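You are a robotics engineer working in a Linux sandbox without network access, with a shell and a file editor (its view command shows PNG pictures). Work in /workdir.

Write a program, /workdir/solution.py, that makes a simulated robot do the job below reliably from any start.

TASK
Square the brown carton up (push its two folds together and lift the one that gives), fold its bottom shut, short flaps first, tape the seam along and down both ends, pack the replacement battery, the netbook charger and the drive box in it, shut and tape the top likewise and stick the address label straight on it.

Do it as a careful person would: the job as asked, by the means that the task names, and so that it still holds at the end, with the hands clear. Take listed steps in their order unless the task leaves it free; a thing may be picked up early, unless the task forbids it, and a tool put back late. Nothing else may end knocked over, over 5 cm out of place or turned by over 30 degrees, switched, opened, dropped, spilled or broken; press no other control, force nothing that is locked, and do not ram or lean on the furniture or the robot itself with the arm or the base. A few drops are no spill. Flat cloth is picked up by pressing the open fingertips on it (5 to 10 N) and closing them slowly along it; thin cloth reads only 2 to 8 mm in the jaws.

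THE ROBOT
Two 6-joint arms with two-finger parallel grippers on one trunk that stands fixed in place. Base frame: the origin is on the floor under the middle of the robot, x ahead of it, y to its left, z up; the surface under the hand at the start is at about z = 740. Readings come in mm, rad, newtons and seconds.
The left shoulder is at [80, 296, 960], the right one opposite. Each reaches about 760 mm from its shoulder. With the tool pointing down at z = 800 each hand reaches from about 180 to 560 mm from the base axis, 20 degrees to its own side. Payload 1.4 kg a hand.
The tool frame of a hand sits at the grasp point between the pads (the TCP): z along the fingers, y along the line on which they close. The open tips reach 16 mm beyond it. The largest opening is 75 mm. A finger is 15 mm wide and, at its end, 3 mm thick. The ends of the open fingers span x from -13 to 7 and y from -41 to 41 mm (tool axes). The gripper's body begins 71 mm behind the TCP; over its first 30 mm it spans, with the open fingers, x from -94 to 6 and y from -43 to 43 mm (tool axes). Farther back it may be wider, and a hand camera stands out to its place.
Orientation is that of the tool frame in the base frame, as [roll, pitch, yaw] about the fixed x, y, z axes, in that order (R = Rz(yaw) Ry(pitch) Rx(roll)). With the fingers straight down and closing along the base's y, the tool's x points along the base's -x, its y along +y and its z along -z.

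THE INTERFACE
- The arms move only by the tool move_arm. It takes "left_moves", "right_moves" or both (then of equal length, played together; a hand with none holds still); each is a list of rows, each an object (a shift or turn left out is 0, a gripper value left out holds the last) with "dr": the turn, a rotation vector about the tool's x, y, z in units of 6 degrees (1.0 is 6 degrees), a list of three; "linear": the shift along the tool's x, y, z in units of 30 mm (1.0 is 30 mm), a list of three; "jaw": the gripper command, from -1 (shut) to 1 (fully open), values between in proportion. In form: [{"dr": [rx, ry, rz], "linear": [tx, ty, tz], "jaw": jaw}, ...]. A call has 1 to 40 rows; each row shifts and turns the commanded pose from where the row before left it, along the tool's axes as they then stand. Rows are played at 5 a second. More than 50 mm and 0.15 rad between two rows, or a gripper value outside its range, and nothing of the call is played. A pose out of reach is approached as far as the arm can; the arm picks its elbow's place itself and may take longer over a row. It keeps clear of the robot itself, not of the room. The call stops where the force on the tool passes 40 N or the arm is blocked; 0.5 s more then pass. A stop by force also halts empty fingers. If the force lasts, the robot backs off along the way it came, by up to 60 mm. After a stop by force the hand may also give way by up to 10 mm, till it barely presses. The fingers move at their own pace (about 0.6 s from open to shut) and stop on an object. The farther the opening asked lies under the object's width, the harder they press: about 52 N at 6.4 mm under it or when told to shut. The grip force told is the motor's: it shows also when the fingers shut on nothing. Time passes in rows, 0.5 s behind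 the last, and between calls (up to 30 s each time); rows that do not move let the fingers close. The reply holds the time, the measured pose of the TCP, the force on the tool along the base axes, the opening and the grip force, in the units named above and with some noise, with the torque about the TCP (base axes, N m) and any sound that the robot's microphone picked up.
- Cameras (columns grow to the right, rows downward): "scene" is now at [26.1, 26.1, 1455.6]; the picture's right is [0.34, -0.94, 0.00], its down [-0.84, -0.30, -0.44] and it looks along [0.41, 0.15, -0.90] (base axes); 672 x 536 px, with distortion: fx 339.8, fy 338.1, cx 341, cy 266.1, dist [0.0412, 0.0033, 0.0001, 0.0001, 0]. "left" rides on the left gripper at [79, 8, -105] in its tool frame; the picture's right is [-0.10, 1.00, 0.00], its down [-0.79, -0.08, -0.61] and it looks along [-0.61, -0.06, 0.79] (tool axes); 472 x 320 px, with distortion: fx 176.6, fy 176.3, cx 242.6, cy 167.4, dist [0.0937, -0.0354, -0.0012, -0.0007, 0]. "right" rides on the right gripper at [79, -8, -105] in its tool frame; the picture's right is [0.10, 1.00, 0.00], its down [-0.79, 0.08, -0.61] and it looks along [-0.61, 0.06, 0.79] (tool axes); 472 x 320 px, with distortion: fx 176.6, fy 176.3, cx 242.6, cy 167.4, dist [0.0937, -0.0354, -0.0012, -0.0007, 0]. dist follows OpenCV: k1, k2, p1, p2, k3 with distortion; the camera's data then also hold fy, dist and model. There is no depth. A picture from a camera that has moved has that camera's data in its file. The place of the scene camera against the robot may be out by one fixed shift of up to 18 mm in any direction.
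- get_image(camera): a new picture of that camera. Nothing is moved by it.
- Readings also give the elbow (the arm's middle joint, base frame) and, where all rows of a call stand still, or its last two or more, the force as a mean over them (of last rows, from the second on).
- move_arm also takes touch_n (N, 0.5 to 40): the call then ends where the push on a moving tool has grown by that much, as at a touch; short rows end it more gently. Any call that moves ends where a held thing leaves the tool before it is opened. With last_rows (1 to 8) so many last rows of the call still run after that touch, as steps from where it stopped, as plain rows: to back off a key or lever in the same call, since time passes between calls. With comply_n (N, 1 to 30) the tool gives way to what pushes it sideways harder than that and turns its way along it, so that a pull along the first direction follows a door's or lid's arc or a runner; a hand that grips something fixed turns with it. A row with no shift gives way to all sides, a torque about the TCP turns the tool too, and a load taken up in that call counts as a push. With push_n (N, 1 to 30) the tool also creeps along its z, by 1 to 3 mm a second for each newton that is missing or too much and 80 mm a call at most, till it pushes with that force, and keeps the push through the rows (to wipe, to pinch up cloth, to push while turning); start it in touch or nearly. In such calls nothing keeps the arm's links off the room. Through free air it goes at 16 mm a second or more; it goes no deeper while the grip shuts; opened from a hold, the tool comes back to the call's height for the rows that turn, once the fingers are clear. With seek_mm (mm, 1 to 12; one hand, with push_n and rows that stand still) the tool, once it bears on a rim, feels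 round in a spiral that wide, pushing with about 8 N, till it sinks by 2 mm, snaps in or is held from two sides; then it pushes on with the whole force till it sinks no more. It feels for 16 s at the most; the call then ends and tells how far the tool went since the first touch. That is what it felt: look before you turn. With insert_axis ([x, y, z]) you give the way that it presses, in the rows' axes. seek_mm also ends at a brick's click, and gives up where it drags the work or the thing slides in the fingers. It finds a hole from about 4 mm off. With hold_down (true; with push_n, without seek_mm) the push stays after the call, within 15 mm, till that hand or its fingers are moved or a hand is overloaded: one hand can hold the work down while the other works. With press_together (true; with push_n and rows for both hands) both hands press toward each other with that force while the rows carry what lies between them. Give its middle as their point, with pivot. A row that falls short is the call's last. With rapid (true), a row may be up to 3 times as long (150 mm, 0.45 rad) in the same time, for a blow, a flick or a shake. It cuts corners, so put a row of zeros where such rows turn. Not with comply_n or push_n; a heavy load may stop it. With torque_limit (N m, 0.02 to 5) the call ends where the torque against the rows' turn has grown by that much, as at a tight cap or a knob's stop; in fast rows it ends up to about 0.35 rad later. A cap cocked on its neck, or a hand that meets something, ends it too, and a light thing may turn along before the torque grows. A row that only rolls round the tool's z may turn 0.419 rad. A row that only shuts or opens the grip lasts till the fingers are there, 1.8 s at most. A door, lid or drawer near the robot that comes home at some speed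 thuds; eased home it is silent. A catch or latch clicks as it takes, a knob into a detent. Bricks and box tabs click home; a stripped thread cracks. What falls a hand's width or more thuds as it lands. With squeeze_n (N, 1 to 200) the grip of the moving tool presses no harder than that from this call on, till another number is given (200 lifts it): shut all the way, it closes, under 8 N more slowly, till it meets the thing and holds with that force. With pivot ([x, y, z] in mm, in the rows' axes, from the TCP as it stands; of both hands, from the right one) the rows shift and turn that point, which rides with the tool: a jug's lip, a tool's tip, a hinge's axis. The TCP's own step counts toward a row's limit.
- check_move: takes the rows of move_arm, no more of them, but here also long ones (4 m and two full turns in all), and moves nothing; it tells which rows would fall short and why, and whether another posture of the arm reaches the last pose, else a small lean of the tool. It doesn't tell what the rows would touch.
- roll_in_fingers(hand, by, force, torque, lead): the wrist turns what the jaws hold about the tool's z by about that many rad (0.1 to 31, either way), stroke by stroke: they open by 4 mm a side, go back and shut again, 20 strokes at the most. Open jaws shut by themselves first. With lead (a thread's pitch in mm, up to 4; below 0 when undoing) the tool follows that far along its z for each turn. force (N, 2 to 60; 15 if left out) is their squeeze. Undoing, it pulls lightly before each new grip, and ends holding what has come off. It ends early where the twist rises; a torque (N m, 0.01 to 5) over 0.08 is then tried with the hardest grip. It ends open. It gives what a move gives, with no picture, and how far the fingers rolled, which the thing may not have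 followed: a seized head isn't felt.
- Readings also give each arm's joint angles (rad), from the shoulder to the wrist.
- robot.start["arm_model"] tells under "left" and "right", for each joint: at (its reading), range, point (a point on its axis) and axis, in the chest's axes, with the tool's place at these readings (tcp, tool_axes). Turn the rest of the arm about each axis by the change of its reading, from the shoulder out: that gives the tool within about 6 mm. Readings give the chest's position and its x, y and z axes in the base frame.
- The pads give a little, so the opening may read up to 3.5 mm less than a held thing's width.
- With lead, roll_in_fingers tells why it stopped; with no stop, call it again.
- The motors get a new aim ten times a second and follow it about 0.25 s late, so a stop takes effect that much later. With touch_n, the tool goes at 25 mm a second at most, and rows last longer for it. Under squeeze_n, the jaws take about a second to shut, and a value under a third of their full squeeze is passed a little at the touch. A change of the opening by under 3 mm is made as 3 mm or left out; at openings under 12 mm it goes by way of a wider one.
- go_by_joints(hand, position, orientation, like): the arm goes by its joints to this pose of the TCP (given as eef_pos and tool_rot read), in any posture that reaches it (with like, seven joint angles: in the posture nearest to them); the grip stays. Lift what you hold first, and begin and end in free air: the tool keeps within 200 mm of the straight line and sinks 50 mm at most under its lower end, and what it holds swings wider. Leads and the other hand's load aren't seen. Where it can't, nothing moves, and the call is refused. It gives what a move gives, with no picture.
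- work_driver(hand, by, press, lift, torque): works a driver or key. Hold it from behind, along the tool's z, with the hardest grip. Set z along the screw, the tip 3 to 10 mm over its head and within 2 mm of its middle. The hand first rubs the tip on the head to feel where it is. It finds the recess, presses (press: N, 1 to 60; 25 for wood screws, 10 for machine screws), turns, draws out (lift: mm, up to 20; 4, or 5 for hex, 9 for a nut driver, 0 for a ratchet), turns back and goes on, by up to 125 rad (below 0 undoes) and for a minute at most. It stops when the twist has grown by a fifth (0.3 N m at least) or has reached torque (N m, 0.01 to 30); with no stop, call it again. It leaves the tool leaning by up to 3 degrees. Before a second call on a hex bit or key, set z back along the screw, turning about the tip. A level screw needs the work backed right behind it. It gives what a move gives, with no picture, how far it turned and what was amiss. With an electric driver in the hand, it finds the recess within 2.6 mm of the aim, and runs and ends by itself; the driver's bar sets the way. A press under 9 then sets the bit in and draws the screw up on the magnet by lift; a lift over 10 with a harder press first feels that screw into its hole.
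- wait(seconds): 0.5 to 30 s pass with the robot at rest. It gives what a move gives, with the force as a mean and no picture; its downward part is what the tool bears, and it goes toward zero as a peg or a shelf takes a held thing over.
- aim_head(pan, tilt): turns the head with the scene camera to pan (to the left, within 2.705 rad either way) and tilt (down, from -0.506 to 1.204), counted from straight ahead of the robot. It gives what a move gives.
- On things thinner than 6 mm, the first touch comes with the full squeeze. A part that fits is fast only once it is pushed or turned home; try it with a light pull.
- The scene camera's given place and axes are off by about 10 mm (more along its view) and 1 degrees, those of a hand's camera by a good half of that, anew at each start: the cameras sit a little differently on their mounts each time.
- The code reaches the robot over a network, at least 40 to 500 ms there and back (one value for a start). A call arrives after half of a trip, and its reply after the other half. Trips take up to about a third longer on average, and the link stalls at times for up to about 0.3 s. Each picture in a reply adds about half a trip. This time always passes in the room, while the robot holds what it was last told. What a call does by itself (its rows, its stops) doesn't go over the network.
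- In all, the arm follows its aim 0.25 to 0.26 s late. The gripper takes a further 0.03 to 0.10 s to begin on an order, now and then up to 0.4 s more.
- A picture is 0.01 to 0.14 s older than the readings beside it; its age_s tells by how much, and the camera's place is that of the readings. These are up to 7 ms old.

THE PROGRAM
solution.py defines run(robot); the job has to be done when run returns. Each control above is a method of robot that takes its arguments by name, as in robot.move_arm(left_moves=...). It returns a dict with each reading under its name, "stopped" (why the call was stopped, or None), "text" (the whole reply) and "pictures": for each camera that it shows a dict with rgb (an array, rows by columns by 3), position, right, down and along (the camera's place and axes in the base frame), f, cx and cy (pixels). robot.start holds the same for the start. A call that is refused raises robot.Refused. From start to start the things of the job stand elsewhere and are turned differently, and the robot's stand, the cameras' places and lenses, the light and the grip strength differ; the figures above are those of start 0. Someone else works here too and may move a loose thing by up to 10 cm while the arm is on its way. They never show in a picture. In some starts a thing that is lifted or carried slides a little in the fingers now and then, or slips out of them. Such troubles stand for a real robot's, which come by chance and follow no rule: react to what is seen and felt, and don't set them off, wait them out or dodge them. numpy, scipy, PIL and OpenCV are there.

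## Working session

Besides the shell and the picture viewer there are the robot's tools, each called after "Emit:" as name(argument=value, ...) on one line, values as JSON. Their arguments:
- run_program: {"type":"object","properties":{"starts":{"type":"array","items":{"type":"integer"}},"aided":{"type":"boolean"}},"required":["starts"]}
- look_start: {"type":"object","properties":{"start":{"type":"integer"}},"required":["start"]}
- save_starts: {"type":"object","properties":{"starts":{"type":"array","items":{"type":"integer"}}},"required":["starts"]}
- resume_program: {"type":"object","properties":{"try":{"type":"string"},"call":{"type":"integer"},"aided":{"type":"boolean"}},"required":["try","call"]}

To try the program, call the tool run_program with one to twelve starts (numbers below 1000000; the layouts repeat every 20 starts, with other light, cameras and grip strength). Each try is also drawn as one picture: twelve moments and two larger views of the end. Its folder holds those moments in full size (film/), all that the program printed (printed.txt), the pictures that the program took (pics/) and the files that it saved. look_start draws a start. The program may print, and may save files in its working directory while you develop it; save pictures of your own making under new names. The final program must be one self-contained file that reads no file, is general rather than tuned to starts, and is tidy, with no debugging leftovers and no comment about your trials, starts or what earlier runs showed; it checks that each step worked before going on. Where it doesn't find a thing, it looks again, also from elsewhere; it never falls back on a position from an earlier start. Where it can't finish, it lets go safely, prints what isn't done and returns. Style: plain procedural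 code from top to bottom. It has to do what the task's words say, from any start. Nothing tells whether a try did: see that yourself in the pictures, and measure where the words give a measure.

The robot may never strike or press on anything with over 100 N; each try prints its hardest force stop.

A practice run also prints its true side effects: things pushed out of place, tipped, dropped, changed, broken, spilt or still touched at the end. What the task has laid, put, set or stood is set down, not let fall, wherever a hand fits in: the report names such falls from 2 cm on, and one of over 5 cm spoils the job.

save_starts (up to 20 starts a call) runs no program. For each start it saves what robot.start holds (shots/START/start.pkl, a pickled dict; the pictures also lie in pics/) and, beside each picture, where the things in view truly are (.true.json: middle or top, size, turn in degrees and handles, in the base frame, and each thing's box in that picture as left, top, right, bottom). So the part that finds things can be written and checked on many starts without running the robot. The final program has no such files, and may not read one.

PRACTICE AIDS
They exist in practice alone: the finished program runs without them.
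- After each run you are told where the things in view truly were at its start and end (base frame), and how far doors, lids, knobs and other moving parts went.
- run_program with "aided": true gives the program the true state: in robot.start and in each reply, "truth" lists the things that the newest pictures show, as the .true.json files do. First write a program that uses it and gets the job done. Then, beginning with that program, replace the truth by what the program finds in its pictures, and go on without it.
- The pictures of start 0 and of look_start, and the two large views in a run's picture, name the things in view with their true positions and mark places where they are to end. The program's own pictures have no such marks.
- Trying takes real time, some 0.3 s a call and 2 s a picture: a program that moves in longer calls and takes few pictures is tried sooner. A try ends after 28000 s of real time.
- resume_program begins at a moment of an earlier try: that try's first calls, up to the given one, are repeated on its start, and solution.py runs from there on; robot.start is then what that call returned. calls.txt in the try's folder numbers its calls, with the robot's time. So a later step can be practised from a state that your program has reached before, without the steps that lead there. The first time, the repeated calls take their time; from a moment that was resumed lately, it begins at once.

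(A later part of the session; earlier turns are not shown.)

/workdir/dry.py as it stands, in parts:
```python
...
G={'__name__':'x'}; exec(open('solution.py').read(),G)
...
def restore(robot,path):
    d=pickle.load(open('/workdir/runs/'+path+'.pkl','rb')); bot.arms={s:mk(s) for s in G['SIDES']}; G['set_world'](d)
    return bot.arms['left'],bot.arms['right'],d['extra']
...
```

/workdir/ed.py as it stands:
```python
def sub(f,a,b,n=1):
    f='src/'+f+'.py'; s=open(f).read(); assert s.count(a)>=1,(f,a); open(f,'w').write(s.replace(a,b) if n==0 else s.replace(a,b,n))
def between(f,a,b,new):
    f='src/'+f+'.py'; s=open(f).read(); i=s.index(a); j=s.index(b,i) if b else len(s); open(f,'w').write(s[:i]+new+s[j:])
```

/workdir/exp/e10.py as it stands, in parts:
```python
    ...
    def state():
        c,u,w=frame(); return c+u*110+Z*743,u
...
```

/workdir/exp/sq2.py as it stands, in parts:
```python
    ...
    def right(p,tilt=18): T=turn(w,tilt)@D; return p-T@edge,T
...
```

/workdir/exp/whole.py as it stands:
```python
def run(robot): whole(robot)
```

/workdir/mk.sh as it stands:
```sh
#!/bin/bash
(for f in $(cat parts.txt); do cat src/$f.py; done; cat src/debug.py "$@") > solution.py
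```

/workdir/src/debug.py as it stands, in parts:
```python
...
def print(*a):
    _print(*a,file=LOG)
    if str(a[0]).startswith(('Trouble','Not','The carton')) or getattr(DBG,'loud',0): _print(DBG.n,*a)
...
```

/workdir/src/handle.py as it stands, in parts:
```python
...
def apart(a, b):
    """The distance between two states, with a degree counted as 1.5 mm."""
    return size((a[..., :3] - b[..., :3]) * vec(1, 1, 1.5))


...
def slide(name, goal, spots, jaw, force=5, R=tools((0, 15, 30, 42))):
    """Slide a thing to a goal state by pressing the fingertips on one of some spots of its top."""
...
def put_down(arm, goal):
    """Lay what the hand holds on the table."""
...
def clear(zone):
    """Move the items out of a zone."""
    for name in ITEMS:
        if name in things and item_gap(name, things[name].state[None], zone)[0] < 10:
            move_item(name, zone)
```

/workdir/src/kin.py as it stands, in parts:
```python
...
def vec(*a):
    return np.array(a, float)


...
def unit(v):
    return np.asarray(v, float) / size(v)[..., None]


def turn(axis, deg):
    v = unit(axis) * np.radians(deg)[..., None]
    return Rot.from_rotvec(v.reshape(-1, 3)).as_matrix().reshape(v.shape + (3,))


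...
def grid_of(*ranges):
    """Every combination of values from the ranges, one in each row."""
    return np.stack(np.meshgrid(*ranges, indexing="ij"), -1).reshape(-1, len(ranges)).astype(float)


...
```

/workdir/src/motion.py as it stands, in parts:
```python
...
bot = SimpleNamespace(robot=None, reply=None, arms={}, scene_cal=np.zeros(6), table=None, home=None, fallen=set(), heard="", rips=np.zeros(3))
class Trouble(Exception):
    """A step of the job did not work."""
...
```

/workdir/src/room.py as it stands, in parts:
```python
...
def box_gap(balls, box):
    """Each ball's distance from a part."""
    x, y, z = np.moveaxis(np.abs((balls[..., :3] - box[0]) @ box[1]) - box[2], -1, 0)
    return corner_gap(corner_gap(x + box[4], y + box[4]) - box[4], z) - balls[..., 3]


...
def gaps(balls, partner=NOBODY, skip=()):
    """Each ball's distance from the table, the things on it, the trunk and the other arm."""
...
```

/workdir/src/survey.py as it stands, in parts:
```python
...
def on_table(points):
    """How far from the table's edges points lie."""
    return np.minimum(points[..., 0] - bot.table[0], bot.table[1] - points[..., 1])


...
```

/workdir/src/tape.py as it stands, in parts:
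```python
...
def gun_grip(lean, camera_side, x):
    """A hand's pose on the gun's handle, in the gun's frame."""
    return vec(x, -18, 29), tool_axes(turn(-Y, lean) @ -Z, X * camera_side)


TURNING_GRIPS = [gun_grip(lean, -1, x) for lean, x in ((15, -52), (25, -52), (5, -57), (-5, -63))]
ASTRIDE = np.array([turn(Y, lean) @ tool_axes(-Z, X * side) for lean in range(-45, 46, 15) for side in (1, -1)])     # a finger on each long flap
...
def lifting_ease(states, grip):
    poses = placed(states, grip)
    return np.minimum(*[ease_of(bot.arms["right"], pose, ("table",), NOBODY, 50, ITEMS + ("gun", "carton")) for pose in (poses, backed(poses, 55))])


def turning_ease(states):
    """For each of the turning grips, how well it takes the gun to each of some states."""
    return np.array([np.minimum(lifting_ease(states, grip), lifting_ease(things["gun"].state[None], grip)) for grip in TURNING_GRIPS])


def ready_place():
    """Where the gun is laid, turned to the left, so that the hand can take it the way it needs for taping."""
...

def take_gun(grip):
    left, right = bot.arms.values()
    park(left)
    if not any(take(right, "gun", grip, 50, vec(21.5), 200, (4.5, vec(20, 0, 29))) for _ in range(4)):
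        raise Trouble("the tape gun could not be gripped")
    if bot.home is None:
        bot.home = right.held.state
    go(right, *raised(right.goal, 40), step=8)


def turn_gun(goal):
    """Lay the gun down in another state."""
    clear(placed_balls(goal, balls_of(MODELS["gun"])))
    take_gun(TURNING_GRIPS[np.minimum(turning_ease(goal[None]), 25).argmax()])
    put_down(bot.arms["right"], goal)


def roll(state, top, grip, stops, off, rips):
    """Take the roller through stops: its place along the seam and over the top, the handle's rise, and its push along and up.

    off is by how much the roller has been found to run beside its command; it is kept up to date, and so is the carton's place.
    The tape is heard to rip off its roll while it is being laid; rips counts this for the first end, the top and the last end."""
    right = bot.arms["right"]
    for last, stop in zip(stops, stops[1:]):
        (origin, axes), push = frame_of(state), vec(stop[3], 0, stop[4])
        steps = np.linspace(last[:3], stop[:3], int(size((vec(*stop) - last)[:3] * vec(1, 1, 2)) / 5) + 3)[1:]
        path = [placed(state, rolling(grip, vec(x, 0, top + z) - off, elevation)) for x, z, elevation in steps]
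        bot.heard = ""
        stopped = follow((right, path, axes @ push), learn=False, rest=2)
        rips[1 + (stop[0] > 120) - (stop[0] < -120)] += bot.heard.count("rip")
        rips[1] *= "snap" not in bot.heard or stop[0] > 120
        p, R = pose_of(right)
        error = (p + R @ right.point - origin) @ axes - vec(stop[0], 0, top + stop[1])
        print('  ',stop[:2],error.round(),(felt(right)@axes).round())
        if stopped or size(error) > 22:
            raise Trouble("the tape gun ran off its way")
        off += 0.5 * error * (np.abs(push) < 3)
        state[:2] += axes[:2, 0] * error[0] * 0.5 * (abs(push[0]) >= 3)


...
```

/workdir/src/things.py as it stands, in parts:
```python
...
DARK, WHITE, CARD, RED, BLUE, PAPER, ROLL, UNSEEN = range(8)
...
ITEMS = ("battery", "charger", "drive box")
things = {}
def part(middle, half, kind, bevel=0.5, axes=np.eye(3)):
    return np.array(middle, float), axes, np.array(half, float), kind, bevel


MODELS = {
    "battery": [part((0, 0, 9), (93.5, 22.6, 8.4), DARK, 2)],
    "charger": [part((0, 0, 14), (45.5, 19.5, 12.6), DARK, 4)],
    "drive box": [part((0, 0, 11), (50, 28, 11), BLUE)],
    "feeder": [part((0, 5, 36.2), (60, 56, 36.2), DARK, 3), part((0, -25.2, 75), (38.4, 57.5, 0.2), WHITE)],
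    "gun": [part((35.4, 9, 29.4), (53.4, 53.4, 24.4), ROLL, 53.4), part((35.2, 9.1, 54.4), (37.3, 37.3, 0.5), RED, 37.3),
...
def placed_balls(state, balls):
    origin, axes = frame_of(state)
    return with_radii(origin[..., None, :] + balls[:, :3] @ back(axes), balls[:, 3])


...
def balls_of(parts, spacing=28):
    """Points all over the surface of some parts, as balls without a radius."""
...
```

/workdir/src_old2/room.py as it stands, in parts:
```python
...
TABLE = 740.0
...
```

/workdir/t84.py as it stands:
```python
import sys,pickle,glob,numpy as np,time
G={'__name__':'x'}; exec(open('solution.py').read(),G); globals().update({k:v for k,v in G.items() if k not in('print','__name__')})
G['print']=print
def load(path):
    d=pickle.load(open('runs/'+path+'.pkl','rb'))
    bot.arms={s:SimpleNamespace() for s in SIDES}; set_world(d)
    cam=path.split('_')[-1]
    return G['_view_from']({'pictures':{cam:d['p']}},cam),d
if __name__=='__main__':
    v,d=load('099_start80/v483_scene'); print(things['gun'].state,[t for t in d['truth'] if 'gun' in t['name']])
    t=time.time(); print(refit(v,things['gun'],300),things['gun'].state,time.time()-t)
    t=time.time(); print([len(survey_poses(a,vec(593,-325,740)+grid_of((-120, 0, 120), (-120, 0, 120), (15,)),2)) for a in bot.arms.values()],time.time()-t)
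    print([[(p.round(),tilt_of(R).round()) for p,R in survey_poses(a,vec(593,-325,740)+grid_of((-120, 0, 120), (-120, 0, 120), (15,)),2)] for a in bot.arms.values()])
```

```bash
cd /workdir && export OMP_NUM_THREADS=1 OPENBLAS_NUM_THREADS=1 && cat > t85.py <<'E'
from t84 import *
v,d=load('099_start80/v483_scene'); print(bot.home,bot.work,ready_place())
things['gun'].state=vec(584,-336,133)
grips=[gun_grip(l,c,x) for c in(-1,1) for l,x in ((25,-52),(15,-52),(5,-57),(-5,-63),(-20,-70))]
print(np.array([lifting_ease(things['gun'].state[None],g)[0] for g in grips]))
print(np.array([lifting_ease(ready_place()[None],g)[0] for g in grips]))
print(np.array([lifting_ease(bot.home[None],g)[0] for g in grips]))
S=grid_of((380,480,580),(-400,-300,-200),range(0,360,30))
E=np.array([lifting_ease(S,g) for g in grips]); Er=np.array([lifting_ease(ready_place()[None],g)[0] for g in grips])
print(np.minimum(E,Er[:,None]).max(0).reshape(9,-1).round())
print(E.max(0).reshape(9,-1).round())
E
python t85.py; grep -n "Trouble\|=====" runs/099_start80/log.txt | tail; grep -B12 "slipped" runs/099_start80/log.txt | tail -20
```

```text
ready [ 393.  -283.    10.9] [ 393.  -298.    60.9] 20.349440244674465 [72.4 64.6 66.4 59.1]
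[ 393.  -283.    10.9] [425.  80. 165.] [ 393.  -298.    60.9]
[-144.  -110.6  -80.4  -76.4  -75.1 -196.4 -165.5 -136.6 -107.4  -66.8]
ready [ 393.  -283.    10.9] [ 393.  -313.    30.9] -76.42784010934896 [-110.6 -144.   -80.4  -76.4]
ready [ 393.  -283.    10.9] [ 393.  -313.    30.9] -76.42784010934896 [-110.6 -144.   -80.4  -76.4]
ready [ 393.  -283.    10.9] [ 393.  -313.    30.9] -76.42784010934896 [-110.6 -144.   -80.4  -76.4]
ready [ 393.  -283.    10.9] [ 393.  -313.    30.9] -76.42784010934896 [-110.6 -144.   -80.4  -76.4]
ready [ 393.  -283.    10.9] [ 393.  -313.    30.9] -76.42784010934896 [-110.6 -144.   -80.4  -76.4]
ready [ 393.  -283.    10.9] [ 393.  -313.    30.9] -76.42784010934896 [-110.6 -144.   -80.4  -76.4]
ready [ 393.  -283.    10.9] [ 393.  -313.    30.9] -76.42784010934896 [-110.6 -144.   -80.4  -76.4]
ready [ 393.  -283.    10.9] [ 393.  -313.    30.9] -76.42784010934896 [-110.6 -144.   -80.4  -76.4]
ready [ 393.  -283.    10.9] [ 393.  -313.    30.9] -76.42784010934896 [-110.6 -144.   -80.4  -76.4]
ready [ 393.  -283.    10.9] [ 393.  -313.    30.9] -76.42784010934896 [-110.6 -144.   -80.4  -76.4]
[ 42.2  65.2  76.3  66.9  44.2 -63.7 -69.  -73.8 -80.6 -93.3]
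[  14.3   42.9   56.    66.5   40.1 -121.8 -123.6 -125.5 -128.1 -132.7]
ready [ 393.  -283.    10.9] [ 393.  -313.    30.9] -76.42784010934896 [-110.6 -144.   -80.4  -76.4]
ready [ 393.  -283.    10.9] [ 393.  -313.    30.9] -76.42784010934896 [-110.6 -144.   -80.4  -76.4]
ready [ 393.  -283.    10.9] [ 393.  -313.    30.9] -76.42784010934896 [-110.6 -144.   -80.4  -76.4]
ready [ 393.  -283.    10.9] [ 393.  -313.    30.9] -76.42784010934896 [-110.6 -144.   -80.4  -76.4]
ready [ 393.  -283.    10.9] [ 393.  -313.    30.9] -76.42784010934896 [-110.6 -144.   -80.4  -76.4]
ready [ 393.  -283.    10.9] [ 393.  -313.    30.9] -76.42784010934896 [-110.6 -144.   -80.4  -76.4]
ready [ 393.  -283.    10.9] [ 393.  -313.    30.9] -76.42784010934896 [-110.6 -144.   -80.4  -76.4]
ready [ 393.  -283.    10.9] [ 393.  -313.    30.9] -76.42784010934896 [-110.6 -144.   -80.4  -76.4]
ready [ 393.  -283.    10.9] [ 393.  -313.    30.9] -76.42784010934896 [-110.6 -144.   -80.4  -76.4]
ready [ 393.  -283.    10.9] [ 393.  -313.    30.9] -76.42784010934896 [-110.6 -144.   -80.4  -76.4]
[[ 53.  76.  65.  30. -64. -69. -69. -64.  22.  62.  69.  67.]
 [ 52.  67.  76.  48.  11. -64. -69. -64. -58.  43.  67.  66.]
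 [ 51.  66.  76.  67.  37. -64. -69. -69. -64.  13.  54.  66.]
 [ 70.  65.  58.  34. -68. -74. -74. -71.  14.  56.  69.  72.]
 [ 73.  69.  65.  48.   8. -74. -74. -74. -59.  42.  68.  73.]
 [ 71.  69.  65.  55.  26. -73. -74. -74. -69.  19.  54.  69.]
 [ 65.  50.  20. -52. -66. -93. -93. -90.   9.  32.  61.  65.]
 [ 65.  65.  42. -56.   7. -93. -93. -93. -59.  33.  55.  65.]
 [ 37.  45.  42. -56. -12. -78. -93. -93. -77. -16. -12.  12.]]
[[ 53.  77.  65.  70.  83.  83.  83.  83.  80.  62.  70.  67.]
 [ 52.  69.  78.  64.  83.  83.  82.  82.  78.  74.  72.  66.]
 [ 51.  66.  79.  70.  69.  82.  61.  65.  83.  82.  68.  66.]
 [ 90.  79.  58.  60.  73.  72.  79.  82.  71.  57.  83.  90.]
 [ 89.  88.  72.  55.  71.  81.  81.  62.  65.  62.  70.  90.]
 [ 86.  89.  77.  55.  58.  21.  -2.   6.   8.  27.  54.  78.]
 [ 73.  72.  25. -52. -66. -70. -64. -51.  22.  32.  72.  75.]
 [ 78.  72.  50. -56.   7. -63. -60.  10.  25.  33.  55.  73.]
 [ 37.  55.  61. -56. -12. -72. -71. -62. -31. -16.  -8.  12.]]
12:===== 1 make room t 170.9
28:===== 2 square the carton up t 268.4
62:===== 3 stand it bottom up t 388.6
80:===== 4 fold the bottom's short flaps t 448.9
115:===== 5 fold the bottom's long flaps t 580.2
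144:===== 6 lay the tape gun ready t 738.8
154:===== 7 tape the bottom t 783.0
211:Trouble: the tape did not stick all the way
220:Trouble: the right arm finds no free way
234:Trouble: the tape gun could not be gripped
```

```bash
cd /workdir && sed -n 205,240p runs/099_start80/log.txt | cut -c1-220; sed -n 476,486p runs/099_start80/calls.txt | cut -c1-200; grep -l "slipped" runs/09*/log.txt; grep -h "slipped" runs/09*/log.txt; sed -n 1,110p src/things.py
```

```text
   (126, -42) [-4.  4. -4.] [-1. -0. -0.]
  [472] heard: snap
   (127, -40) [-0.  1. -2.] [-1. -1. -1.]
   (135, -40) [ 5. -3.  1.] [-0. -0. -0.]
   (160, -35) [-1. -5.  4.] [ 0.  0. -0.]
rips [2. 9. 1.]
Trouble: the tape did not stick all the way
  [479] heard: thud
  [479] STOP stopped in row 15 (right hand): the held thing left the tool; the commanded pose is now the measured one
   fit leaflet scene 0.51 [708.6 199.9 -85. ]
   fit carton scene 0.47 0.51 0.47 [423.9  64.9 166.8 161.   91.8  86.9  83.5  79.5   1.2]
   fit gun scene 0.05 [ 462.2 -287.8   63. ]
   fit gun scene 0.05 0.11 0.38 [ 552.6 -353.2   74.9]
   fit gun right 0.03 -0.01 0.47 [ 534.9 -347.7   50. ]
   fit gun right 0.43 0.65 [ 527.6 -346.9   32.8]
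Trouble: the right arm finds no free way
   fit leaflet scene 0.52 [708.3 199.9 -85. ]
   fit carton scene 0.49 0.47 0.50 [421.7  66.2 167.  161.   91.7  87.1  80.2  72.7   1.9]
   fit gun scene 0.44 [ 528.2 -343.5   32.8]
   fit gun scene 0.44 0.43 0.43 [ 528.  -343.4   32.6]
ready [ 393.  -283.    10.9] [ 393.  -298.    60.9] 20.349440244674465 [74.6 66.3 55.8 35.5]
   fit gun right 0.34 0.30 0.31 [ 525.6 -345.4   36.9]
   fit gun scene 0.43 0.43 0.39 0.35 [ 525.2 -340.7   26. ]
   fit gun right 0.36 0.37 0.34 [ 514.  -332.8   10. ]
   fit gun scene 0.44 0.43 0.43 0.45 [ 527.7 -343.1   31.7]
   fit gun right 0.36 0.34 0.38 [ 553.3 -352.1   82. ]
   fit gun scene 0.47 0.46 0.45 0.45 [ 527.8 -343.4   32.1]
   fit gun right 0.33 0.35 0.32 [ 522.7 -337.5   21.8]
   fit gun scene 0.43 0.43 0.40 0.39 [ 536.6 -349.4   49.3]
Trouble: the tape gun could not be gripped
Not done 7 tape the bottom
476 963.1 s move_arm
477 965.9 s move_arm
478 973.5 s move_arm
479 977.5 s move_arm
480 978.3 s go_by_joints
481 982.5 s move_arm
482 983.6 s wait
483 983.6 s get_image
484 990.6 s move_arm
485 991.8 s move_arm
486 993.1 s wait
runs/095_start52/log.txt
runs/095_start63/log.txt
runs/095_start68/log.txt
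runs/095_start70/log.txt
runs/099_start81/log.txt
runs/099_start86/log.txt
runs/099_start90/log.txt
Trouble: the drive box slipped out of the hand
Trouble: the gun slipped out of the hand
Trouble: the gun slipped out of the hand
Trouble: the gun slipped out of the hand
Trouble: the gun slipped out of the hand
Trouble: the charger slipped out of the hand
Trouble: the battery slipped out of the hand

# ---------------------------------------------------------------- the things of the job
# A thing has a state (x, y, turn in degrees, then any angles of its own) and a model: a list of parts, or a
# function of those angles that gives one. A part is a box with rounded upright edges and a kind of look.

TABLE = 740.0
DARK, WHITE, CARD, RED, BLUE, PAPER, ROLL, UNSEEN = range(8)
HALF = vec(113, 73, 45.5)       # half the squared carton: along the seam, across it, along its walls
FLAP = 70.0
ITEMS = ("battery", "charger", "drive box")
things = {}


def part(middle, half, kind, bevel=0.5, axes=np.eye(3)):
    return np.array(middle, float), axes, np.array(half, float), kind, bevel


MODELS = {
    "battery": [part((0, 0, 9), (93.5, 22.6, 8.4), DARK, 2)],
    "charger": [part((0, 0, 14), (45.5, 19.5, 12.6), DARK, 4)],
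    "drive box": [part((0, 0, 11), (50, 28, 11), BLUE)],
    "feeder": [part((0, 5, 36.2), (60, 56, 36.2), DARK, 3), part((0, -25.2, 75), (38.4, 57.5, 0.2), WHITE)],
    "gun": [part((35.4, 9, 29.4), (53.4, 53.4, 24.4), ROLL, 53.4), part((35.2, 9.1, 54.4), (37.3, 37.3, 0.5), RED, 37.3),
            part((-89.2, -18, 29.9), (64.6, 10.1, 14.3), RED, 5), part((141, -50.3, 28), (11.7, 11.7, 27.5), DARK, 11.7),
            part((110, -33, 28), (28, 22, 27), UNSEEN, 15), part((-15, -5, 3), (30, 30, 3), UNSEEN, 10)],
    "leaflet": [part((0, -28, 133), (210, 149, 1), PAPER, 0.5, turn(X, 63))],
    "carton": [part((140.8, 0, 6.3), (109.8, 116.2, 5.8), CARD), part((-39.6, 0, 3.7), (70.7, 114.6, 3.5), CARD),
               part((30, 79.5, 12), (2.9, 33, 0.1), DARK), part((30, -80, 12), (2.9, 33, 0.1), DARK)],
}


def flap_axes(inward, angle):
    """The way a flap points when it is folded in by an angle, and the way it moves on."""
    c, s = np.cos(np.radians(angle)), np.sin(np.radians(angle))
    return Z * c + inward * s, inward * c - Z * s


DIM = vec(4, 111.5, 71.5, 67, 108, 72, 71, 70, 113)


def hinges(rim):
    """Middle and inward direction of the hinges of the two short and the two long upper flaps."""
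    return [(Z * (rim - DIM[0]) - way * DIM[1], way, 0) for way in (X, -X)] + [(Z * rim - way * DIM[2], way, 0) for way in (Y, -Y)]


def standing(state):
    """The opened carton on end: state is the height of its rim, the angles of its upper flaps and its skew."""
    rim, skew, parts = state[0], turn(Z, -state[5]), []
    for k, (hinge, inward, _) in enumerate(hinges(rim)):
        hinge, inward = (hinge, skew @ inward) if k < 2 else (skew @ hinge, inward)
        wall = 2 * (hinge[2] - rim + HALF[2])
        panels = [(hinge, *flap_axes(inward, state[1 + k]), DIM[5 + k // 2], DIM[3 + k // 2]), (hinge, -Z, inward, wall, DIM[7 + k // 2]),
                  (hinge - Z * wall, -Z, inward, DIM[5 + k // 2], DIM[3 + k // 2])]
        parts += [part(start + along * length / 2, (length / 2, half, 1.5), CARD, axes=axes_of(along, np.cross(face, along), face))
                  for start, along, face, length, half in panels[:2 + int(rim > 120)]]
    return parts


def lying(state):
    """The same carton on its side, with the flaps of its state toward -y and the middle of its lowest wall as its place."""
    shift, over = turn(Z, -state[5]) @ Y * 71.5 + Y * 1.5 - Z * (state[0] - HALF[2]), turn(X, 90)
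    return [(over @ (middle + shift), over @ axes, *rest) for middle, axes, *rest in standing(state)]


def taped(rim):
    return standing([rim, 90, 90, 90, 90, 0])


def new_thing(name, *state, model=None):
    things[name] = SimpleNamespace(name=name, state=vec(*state), model=model or MODELS[name], mirage=np.zeros(3))
    return things[name]


def frame_of(state):
    """The place on the table and the axes that a state stands for."""
    return state[..., :3] * vec(1, 1, 0) + Z * TABLE, about(2, np.radians(state[..., 2]))


def placed(state, pose):
    """A pose that is given in the frame of a state, in the base frame."""
    origin, axes = frame_of(state)
    return origin + apply(axes, pose[0]), axes @ pose[1]


def placed_balls(state, balls):
    origin, axes = frame_of(state)
    return with_radii(origin[..., None, :] + balls[:, :3] @ back(axes), balls[:, 3])


def with_radii(middles, radii):
    return np.concatenate([middles, np.broadcast_to(np.asarray(radii)[:, None], middles.shape[:-1] + (1,))], -1)


def parts_of(thing, state=None):
    state = thing.state if state is None else state
    origin, axes = frame_of(state)
    model = thing.model(state[3:]) if callable(thing.model) else thing.model
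    return [(origin + axes @ middle, axes @ own, *rest) for middle, own, *rest in model]


def balls_of(parts, spacing=28):
    """Points all over the surface of some parts, as balls without a radius."""
    balls = []
    for middle, axes, half, _, bevel in parts:
        grid = np.stack(np.meshgrid(*[np.linspace(-1, 1, int(2 * h / spacing) + 2) for h in half]), -1).reshape(-1, 3)
        grid = grid[np.abs(grid).max(1) == 1] * half
        core = np.clip(grid[:, :2], bevel - half[:2], half[:2] - bevel)
        grid[:, :2] = core + (grid[:, :2] - core) * (bevel / np.maximum(size(grid[:, :2] - core), bevel))[:, None]
        balls.append(np.c_[middle + grid @ axes.T, np.zeros(len(grid))])
    return np.vstack(balls)
```

```bash
cd /workdir && for d in 095_start52 095_start63 095_start68 095_start70 099_start81 099_start86 099_start90; do echo "## $d"; grep -n "=====\|slipped\|left the tool\|^take" runs/$d/log.txt | grep -B2 -A0 "slipped\|left the tool" | cut -c1-150; done; grep -c "left the tool" runs/09[059]*/log.txt | grep -v ":0"
```

```text
## 095_start52
35:===== 2 square the carton up t 361.2
73:===== 3 stand it bottom up t 501.8
76:  [234] STOP stopped in row 6 (left hand): the held thing left the tool; the commanded pose is now the measured one
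--
284:===== 8 tip the carton over t 1472.4
312:===== 9 stand it upright t 1599.6
318:  [722] STOP stopped in row 7 (left hand): the held thing left the tool; the commanded pose is now the measured one
--
352:take charger left 39.6
361:take drive box left 55.2
362:  [856] STOP stopped in row 7 (left hand): the held thing left the tool; the commanded pose is now the measured one
363:Trouble: the drive box slipped out of the hand
## 095_start63
27:===== 2 square the carton up t 328.0
58:===== 3 stand it bottom up t 448.2
61:  [191] STOP stopped in row 6 (right hand): the held thing left the tool; the commanded pose is now the measured one
--
344:===== 13 tape the top t 2005.7
347:take gun right 21.8
403:  [932] STOP stopped in row 26 (right hand): the held thing left the tool; the commanded pose is now the measured one
404:Trouble: the gun slipped out of the hand
## 095_start68
31:===== 2 square the carton up t 337.3
66:===== 3 stand it bottom up t 469.7
69:  [219] STOP stopped in row 7 (left hand): the held thing left the tool; the commanded pose is now the measured one
--
141:===== 6 lay the tape gun ready t 813.9
145:take gun right 21.8
146:  [413] STOP stopped in row 7 (right hand): the held thing left the tool; the commanded pose is now the measured one
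147:Trouble: the gun slipped out of the hand
## 095_start70
141:===== 6 lay the tape gun ready t 724.4
145:take gun right 21.8
147:  [403] STOP stopped in row 6 (right hand): the held thing left the tool; the commanded pose is now the measured one
148:Trouble: the gun slipped out of the hand
## 099_start81
25:===== 2 square the carton up t 258.9
60:===== 3 stand it bottom up t 391.8
63:  [202] STOP stopped in row 6 (left hand): the held thing left the tool; the commanded pose is now the measured one
--
159:take gun right 22.0
224:take gun right 22.0
225:  [523] STOP stopped in row 7 (right hand): the held thing left the tool; the commanded pose is now the measured one
226:Trouble: the gun slipped out of the hand
## 099_start86
21:===== 2 square the carton up t 231.8
54:===== 3 stand it bottom up t 336.8
58:  [163] STOP stopped in row 6 (right hand): the held thing left the tool; the commanded pose is now the measured one
--
213:===== 8 tip the carton over t 934.2
240:===== 9 stand it upright t 1035.4
245:  [524] STOP stopped in row 8 (left hand): the held thing left the tool; the commanded pose is now the measured one
--
274:take battery left 45.9
290:take charger right 39.7
291:  [671] STOP stopped in row 6 (right hand): the held thing left the tool; the commanded pose is now the measured one
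292:Trouble: the charger slipped out of the hand
## 099_start90
11:===== 1 make room t 181.2
15:take battery left 45.9
16:  [78] STOP stopped in row 6 (left hand): the held thing left the tool; the commanded pose is now the measured one
17:Trouble: the battery slipped out of the hand
runs/090_start40/log.txt:2
runs/090_start43/log.txt:1
runs/090_start44/log.txt:2
runs/090_start45/log.txt:1
runs/090_start46/log.txt:2
runs/090_start47/log.txt:1
runs/090_start49/log.txt:1
runs/090_start50/log.txt:2
runs/090_start51/log.txt:3
runs/095_start52/log.txt:3
runs/095_start54/log.txt:2
runs/095_start55/log.txt:2
runs/095_start56/log.txt:1
runs/095_start57/log.txt:1
runs/095_start62/log.txt:1
runs/095_start63/log.txt:2
runs/095_start68/log.txt:2
runs/095_start70/log.txt:1
runs/095_start73/log.txt:2
runs/099_start78/log.txt:2
runs/099_start80/log.txt:2
runs/099_start81/log.txt:2
runs/099_start83/log.txt:2
runs/099_start84/log.txt:2
runs/099_start85/log.txt:1
runs/099_start86/log.txt:3
runs/099_start88/log.txt:2
runs/099_start90/log.txt:1
runs/099_start91/log.txt:1
runs/099_start92/log.txt:2
```

View /workdir/runs/099_start80/v483_scene.png

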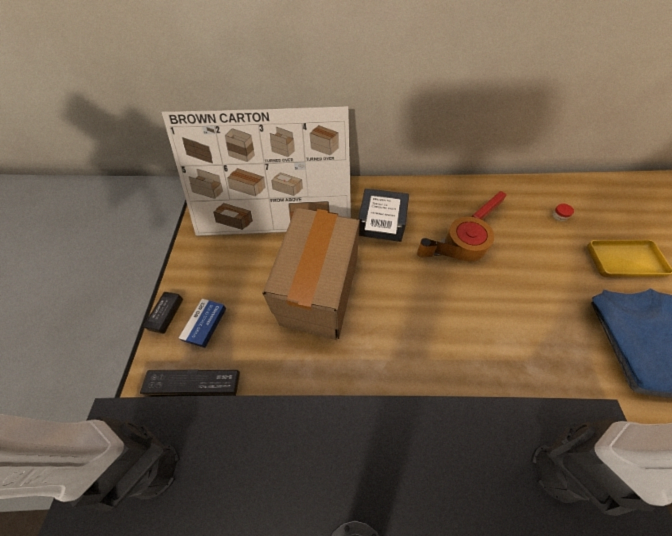

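```bash
cd /workdir && export OMP_NUM_THREADS=1 OPENBLAS_NUM_THREADS=1 && cat > tmp/e.py <<'E'
from ed import *
sub('tape','''TURNING_GRIPS = [gun_grip(lean, -1, x) for lean, x in ((15, -52), (25, -52), (5, -57), (-5, -63))]''',
'''TURNING_GRIPS = [gun_grip(lean, side, x) for side in (-1, 1) for lean, x in ((15, -52), (25, -52), (5, -57), (-5, -63))]''')
between('tape','def turning_ease(states):','def take_gun','''def turning_ease(starts, ends):
    """For each of the turning grips, how well it takes the gun from some states to others."""
    return np.array([np.minimum(lifting_ease(starts, grip), lifting_ease(ends, grip)) for grip in TURNING_GRIPS])


def gun_home():
    return things["gun"].state if bot.home is None else bot.home


def gun_room(states):
    """How much room the gun has in each of some states. It keeps off the work place, and off the table's unseen part on the right."""
    balls = placed_balls(states, balls_of(MODELS["gun"], 40))
    work = part(vec(*bot.work[:2], TABLE), (150, 120, 99), CARD, 1, turn(Z, bot.work[2]))
    return np.min([box_gap(balls, work), gaps(balls, skip=ITEMS + ("gun", "carton", "table")), on_table(balls) + 40,
                   balls[..., 1] - gun_home()[1] + 195], axis=(0, 2))


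def ready_place():
    """Where the gun is laid, turned to the left, so that the hand can take it the way it needs for taping."""
    home = gun_home()
    states = home + grid_of(range(-120, 61, 15), range(-60, 61, 15), range(20, 111, 10))
    ease = np.min([lifting_ease(states, bot.grip), turning_ease(home[None], states).max(0), gun_room(states)], axis=0)
    k=np.argmax(np.minimum(ease, 20) - apart(states, home) / 30); print('ready',home,states[k],ease[k])
    return states[np.argmax(np.minimum(ease, 20) - apart(states, home) / 30)]


''')
between('tape','def turn_gun(goal):','def roll(','''def turn_gun(goal):
    """Lay the gun down in another state. Where it has fallen badly, it is first drawn nearer or laid down on the way."""
    for _ in range(5):
        now = things["gun"].state
        stop, ease = goal, turning_ease(now[None], goal[None])[:, 0]
        if ease.max() < 0:
            stops = goal + grid_of(range(-60, 91, 30), range(-60, 61, 30), range(-180, 180, 20))
            eases = np.minimum(turning_ease(now[None], stops), np.minimum(turning_ease(stops, goal[None]).max(0), gun_room(stops)))
            stop, ease = stops[eases.max(0).argmax()], eases[:, eases.max(0).argmax()]
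        print('turn gun',now,stop,ease)
        if ease.max() < 0:
            slide("gun", np.r_[now[:2] + unit(gun_home()[:2] - now[:2]) * 110, now[2]], [vec(35 + x, 9 + y, 55) for x, y in ((-22, 0), (22, 0), (0, 22), (0, -22))], 0, 7)
            continue
        clear(placed_balls(stop, balls_of(MODELS["gun"])))
        take_gun(TURNING_GRIPS[np.minimum(ease, 25).argmax()])
        put_down(bot.arms["right"], stop)
        if stop is goal:
            return
    raise Trouble("the tape gun is out of reach")


''')
E
PYTHONPATH=. python tmp/e.py; ./mk.sh exp/whole.py; cat > t85.py <<'E'
import sys,pickle,glob,numpy as np,time
exec(open('dry.py').read().split("DBG.dry=1")[0])
globals().update({k:v for k,v in G.items() if k not in('print','__name__')})
G['print']=print; bot.robot=NS(Refused=KeyboardInterrupt,start={}); bot.reply={}
for st in ((584,-336,133),(450,-300,180),(560,-250,230),(400,-350,-90)):
    restore(None,'099_start80/ck_7'); things['gun'].state=vec(*st); print('##',st)
    try: turn_gun(ready_place())
    except Trouble as t: print('TROUBLE',t)
E
python t85.py; cat src/room.py | sed -n 60,180p
```

```text
## (584, -336, 133)
ready [ 393.  -283.    10.9] [ 393.  -298.    60.9] 20.349440244674465
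turn gun [ 584. -336.  133.] [ 333.  -358.  -119.1] [-110.6 -144.   -80.4  -76.4 -165.5 -196.4 -136.6 -107.4]
turn gun [ 478.  -306.6  133. ] [ 393.  -298.    60.9] [ -81.1  -88.2  -75.4  -71.5  -72.  -102.2   14.4   14.4]
take gun right 21.5
## (450, -300, 180)
ready [ 393.  -283.    10.9] [ 393.  -298.    60.9] 20.349440244674465
turn gun [ 450. -300.  180.] [ 393.  -298.    60.9] [-139.  -139.6 -138.6 -138.2  -73.1 -109.5   18.6   14.4]
take gun right 21.5
## (560, -250, 230)
ready [ 393.  -283.    10.9] [ 393.  -298.    60.9] 20.349440244674465
turn gun [ 560. -250.  230.] [ 333.  -358.  -119.1] [ -94.2 -107.5  -89.4  -86.3 -129.8 -161.5 -100.1  -69.9]
turn gun [ 452.1 -271.3  230. ] [ 393.  -298.    60.9] [ -94.7 -101.5  -89.   -85.     7.6  -74.7   21.9   14.4]
take gun right 21.5
## (400, -350, -90)
ready [ 393.  -283.    10.9] [ 393.  -298.    60.9] 20.349440244674465
turn gun [ 400. -350.  -90.] [ 393.  -298.    60.9] [30.2 18.5 39.7 47.2 27.9 35.1 21.9 14.4]
take gun right 21.5

def other(arm):
    return bot.arms["right" if arm.side == "left" else "left"]


def gaps(balls, partner=NOBODY, skip=()):
    """Each ball's distance from the table, the things on it, the trunk and the other arm."""
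    gap = np.minimum(np.minimum(box_gap(balls, CHEST), box_gap(balls, NECK)), ball_gap(balls, partner) - 25)
    if "table" not in skip:
        gap = np.minimum(gap, balls[..., 2] - balls[..., 3] - TABLE)
    for thing in things.values():
        if thing.name not in skip:
            gap = np.minimum(gap, thing_gap(balls, thing))
    return gap


def trunk_gap(arm, q, jaw=None):
    """How far the arm is from where the robot, which goes by its readings, would take it for touching the trunk."""
    jaw = arm.jaw if jaw is None else jaw
    balls = body(imagined(arm, cal=np.zeros(15)), q, jaw, [(-79, y, -60, 19) for y in (10 + jaw / 2, -10 - jaw / 2)])
    return np.minimum(box_gap(balls, CHEST).min(-1), ball_gap(balls[..., :24, :], SHOULDERS).min(-1))


def ease_of(arm, pose, touching=(), partner=None, jaw=None, without=()):
    """How comfortable poses are: the least of their clearance in mm and their joints' room.

    The fingers and what they hold may be at the things named in touching; those named in without don't count."""
    q, margin = joints_for(arm, *pose)
    ease = np.array(np.degrees(margin) * 1.5 - 50 * (margin < 0))
    partner = body(other(arm), other(arm).q) if partner is None else partner
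    near, clearance = 12 + len(arm.holds), []
    for batch in np.array_split(q[margin >= 0], 1 + np.sum(margin >= 0) // 400):
        balls = body(arm, batch, jaw)
        clearance.append(np.min([gaps(balls[:, :near], partner, touching + without).min(-1), gaps(balls[:, near:], partner, without).min(-1),
                                 trunk_gap(arm, batch, jaw) - 5], axis=0))
    ease[margin >= 0] = np.minimum(ease[margin >= 0], np.concatenate(clearance))
    return ease[()]


def pressing_ease(arm, pose, push):
    """How well the hand can push with a force: the robot refuses an aim that is near its chest or far from the hand."""
    q = joints_for(arm, *pose)[0]
    aim = q + extra_aim(arm, q, push)
    return np.minimum(trunk_gap(arm, aim, 30), 45 + 4 * size(push) - size(forward(arm.side, aim)[0] - forward(arm.side, q)[0]))


def joint_steps(vias, step):
    """Joint angles along straight legs from via to via, about step rad apart."""
    legs = []
    for a, b in zip(vias, vias[1:]):
        length = np.abs((b - a) * vec(1.5, 1.5, 1.2, 1, 1, 0.7)).max()
        legs.append(a + (b - a) * eased(int(np.ceil(length / step)) + 1)[:, None])
    return np.vstack(legs)


def wrist_reach(q):
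    """How far the wrist lies ahead of the shoulder's upright axis; the arm can't follow a pose across it."""
    return forward("left", q * vec(0, 1, 1, 1, 1, 1))[2][..., 4, 0] - 60


def route(arm, goal, want=30.0):
    """Joint angles along a way to the goal angles that keeps clear, or None."""
    start = joints_for(arm, *arm.goal)[0]
    partner = body(other(arm), other(arm).q)

    def clearance(q):
        return np.concatenate([gaps(body(arm, q), partner), trunk_gap(arm, q)[..., None]], -1)

    def lifted(q):
        p, R = forward(arm.side, q)[:2]
        return inverse(arm.side, p + chance.uniform((-20, -30, 20), (60, 30, 140)), R)[0]

    ends = [(q, clearance(q)) for q in (start, goal)]
    chance, up = np.random.default_rng(0), vec(0, -0.3, -0.1, 0.1, 0, 0)
    lowest = np.maximum(JOINT_LO + 0.1, vec(-9, -9, 0.45, -9, -9, -9))
    least, best = np.inf, None
    for trial in range(600):
        if trial == 0:
            vias = []
        elif trial < 8:
            vias = [(start + goal) / 2 + up * trial / 2] if trial % 2 else [start + up * trial / 3, goal + up * trial / 3]
        elif trial % 6 == 3:
            vias = [lifted(start), lifted(goal)]
            vias.insert(1, (vias[0] + vias[1]) / 2 + up * chance.uniform(0, 2))
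        elif trial % 3 == 2 and len(best) > 2:
            vias = [q + chance.normal(0, 0.12, 6) for q in best[1:-1]]
        else:
            vias = [start + (goal - start) * u + up * chance.uniform(0, 2) + chance.normal(0, min(0.15 + trial / 400, 0.7), 6)
                    for u in ((0.5,), (0.15, 0.85))[trial % 2]]
        vias = [start] + [np.clip(q, lowest, JOINT_HI - 0.1) for q in vias] + [goal]
        qs = joint_steps(vias, 0.09)
        allowed = np.minimum(*[gap - 3 + 25 * np.abs(qs - q).max(1)[:, None] for q, gap in ends])
        lack = max((np.minimum(allowed, want) - clearance(qs)).max(), 100 - wrist_reach(qs).min())
        if lack < least:
            least, best = lack, vias
        if least <= trial / 25 and least < want - 8:
            return joint_steps(best, 0.085)
    return None


def travel(arm, pose):
    """Take a hand through free air to a pose. If it ends far from its aim, the robot's aim is no longer the one assumed."""
    goal, margin = joints_for(arm, *pose)
    for trial in range(3):
        qs = route(arm, np.clip(goal, JOINT_LO + 0.02, JOINT_HI - 0.02)) if margin > -0.07 else None
        if qs is None:
            raise Trouble("the %s arm finds no free way" % arm.side)
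        stopped = follow((arm, list(zip(*true_pose(arm.side, qs + flex(arm, qs), arm.cal))), np.zeros(3)))
        if not stopped and (np.abs(arm.bias).max() < 0.05 or trial):
            return
        if bot.reply["stopped"]:
            break
        if not stopped:
            take_aim(arm, False)
    raise Trouble("the %s arm was stopped on its way: %s" % (arm.side, stopped))


def park(*arms):
    for arm in arms:
        if np.abs(arm.q - PARKED).max() > 0.15:
            travel(arm, true_pose(arm.side, PARKED, arm.cal))
```

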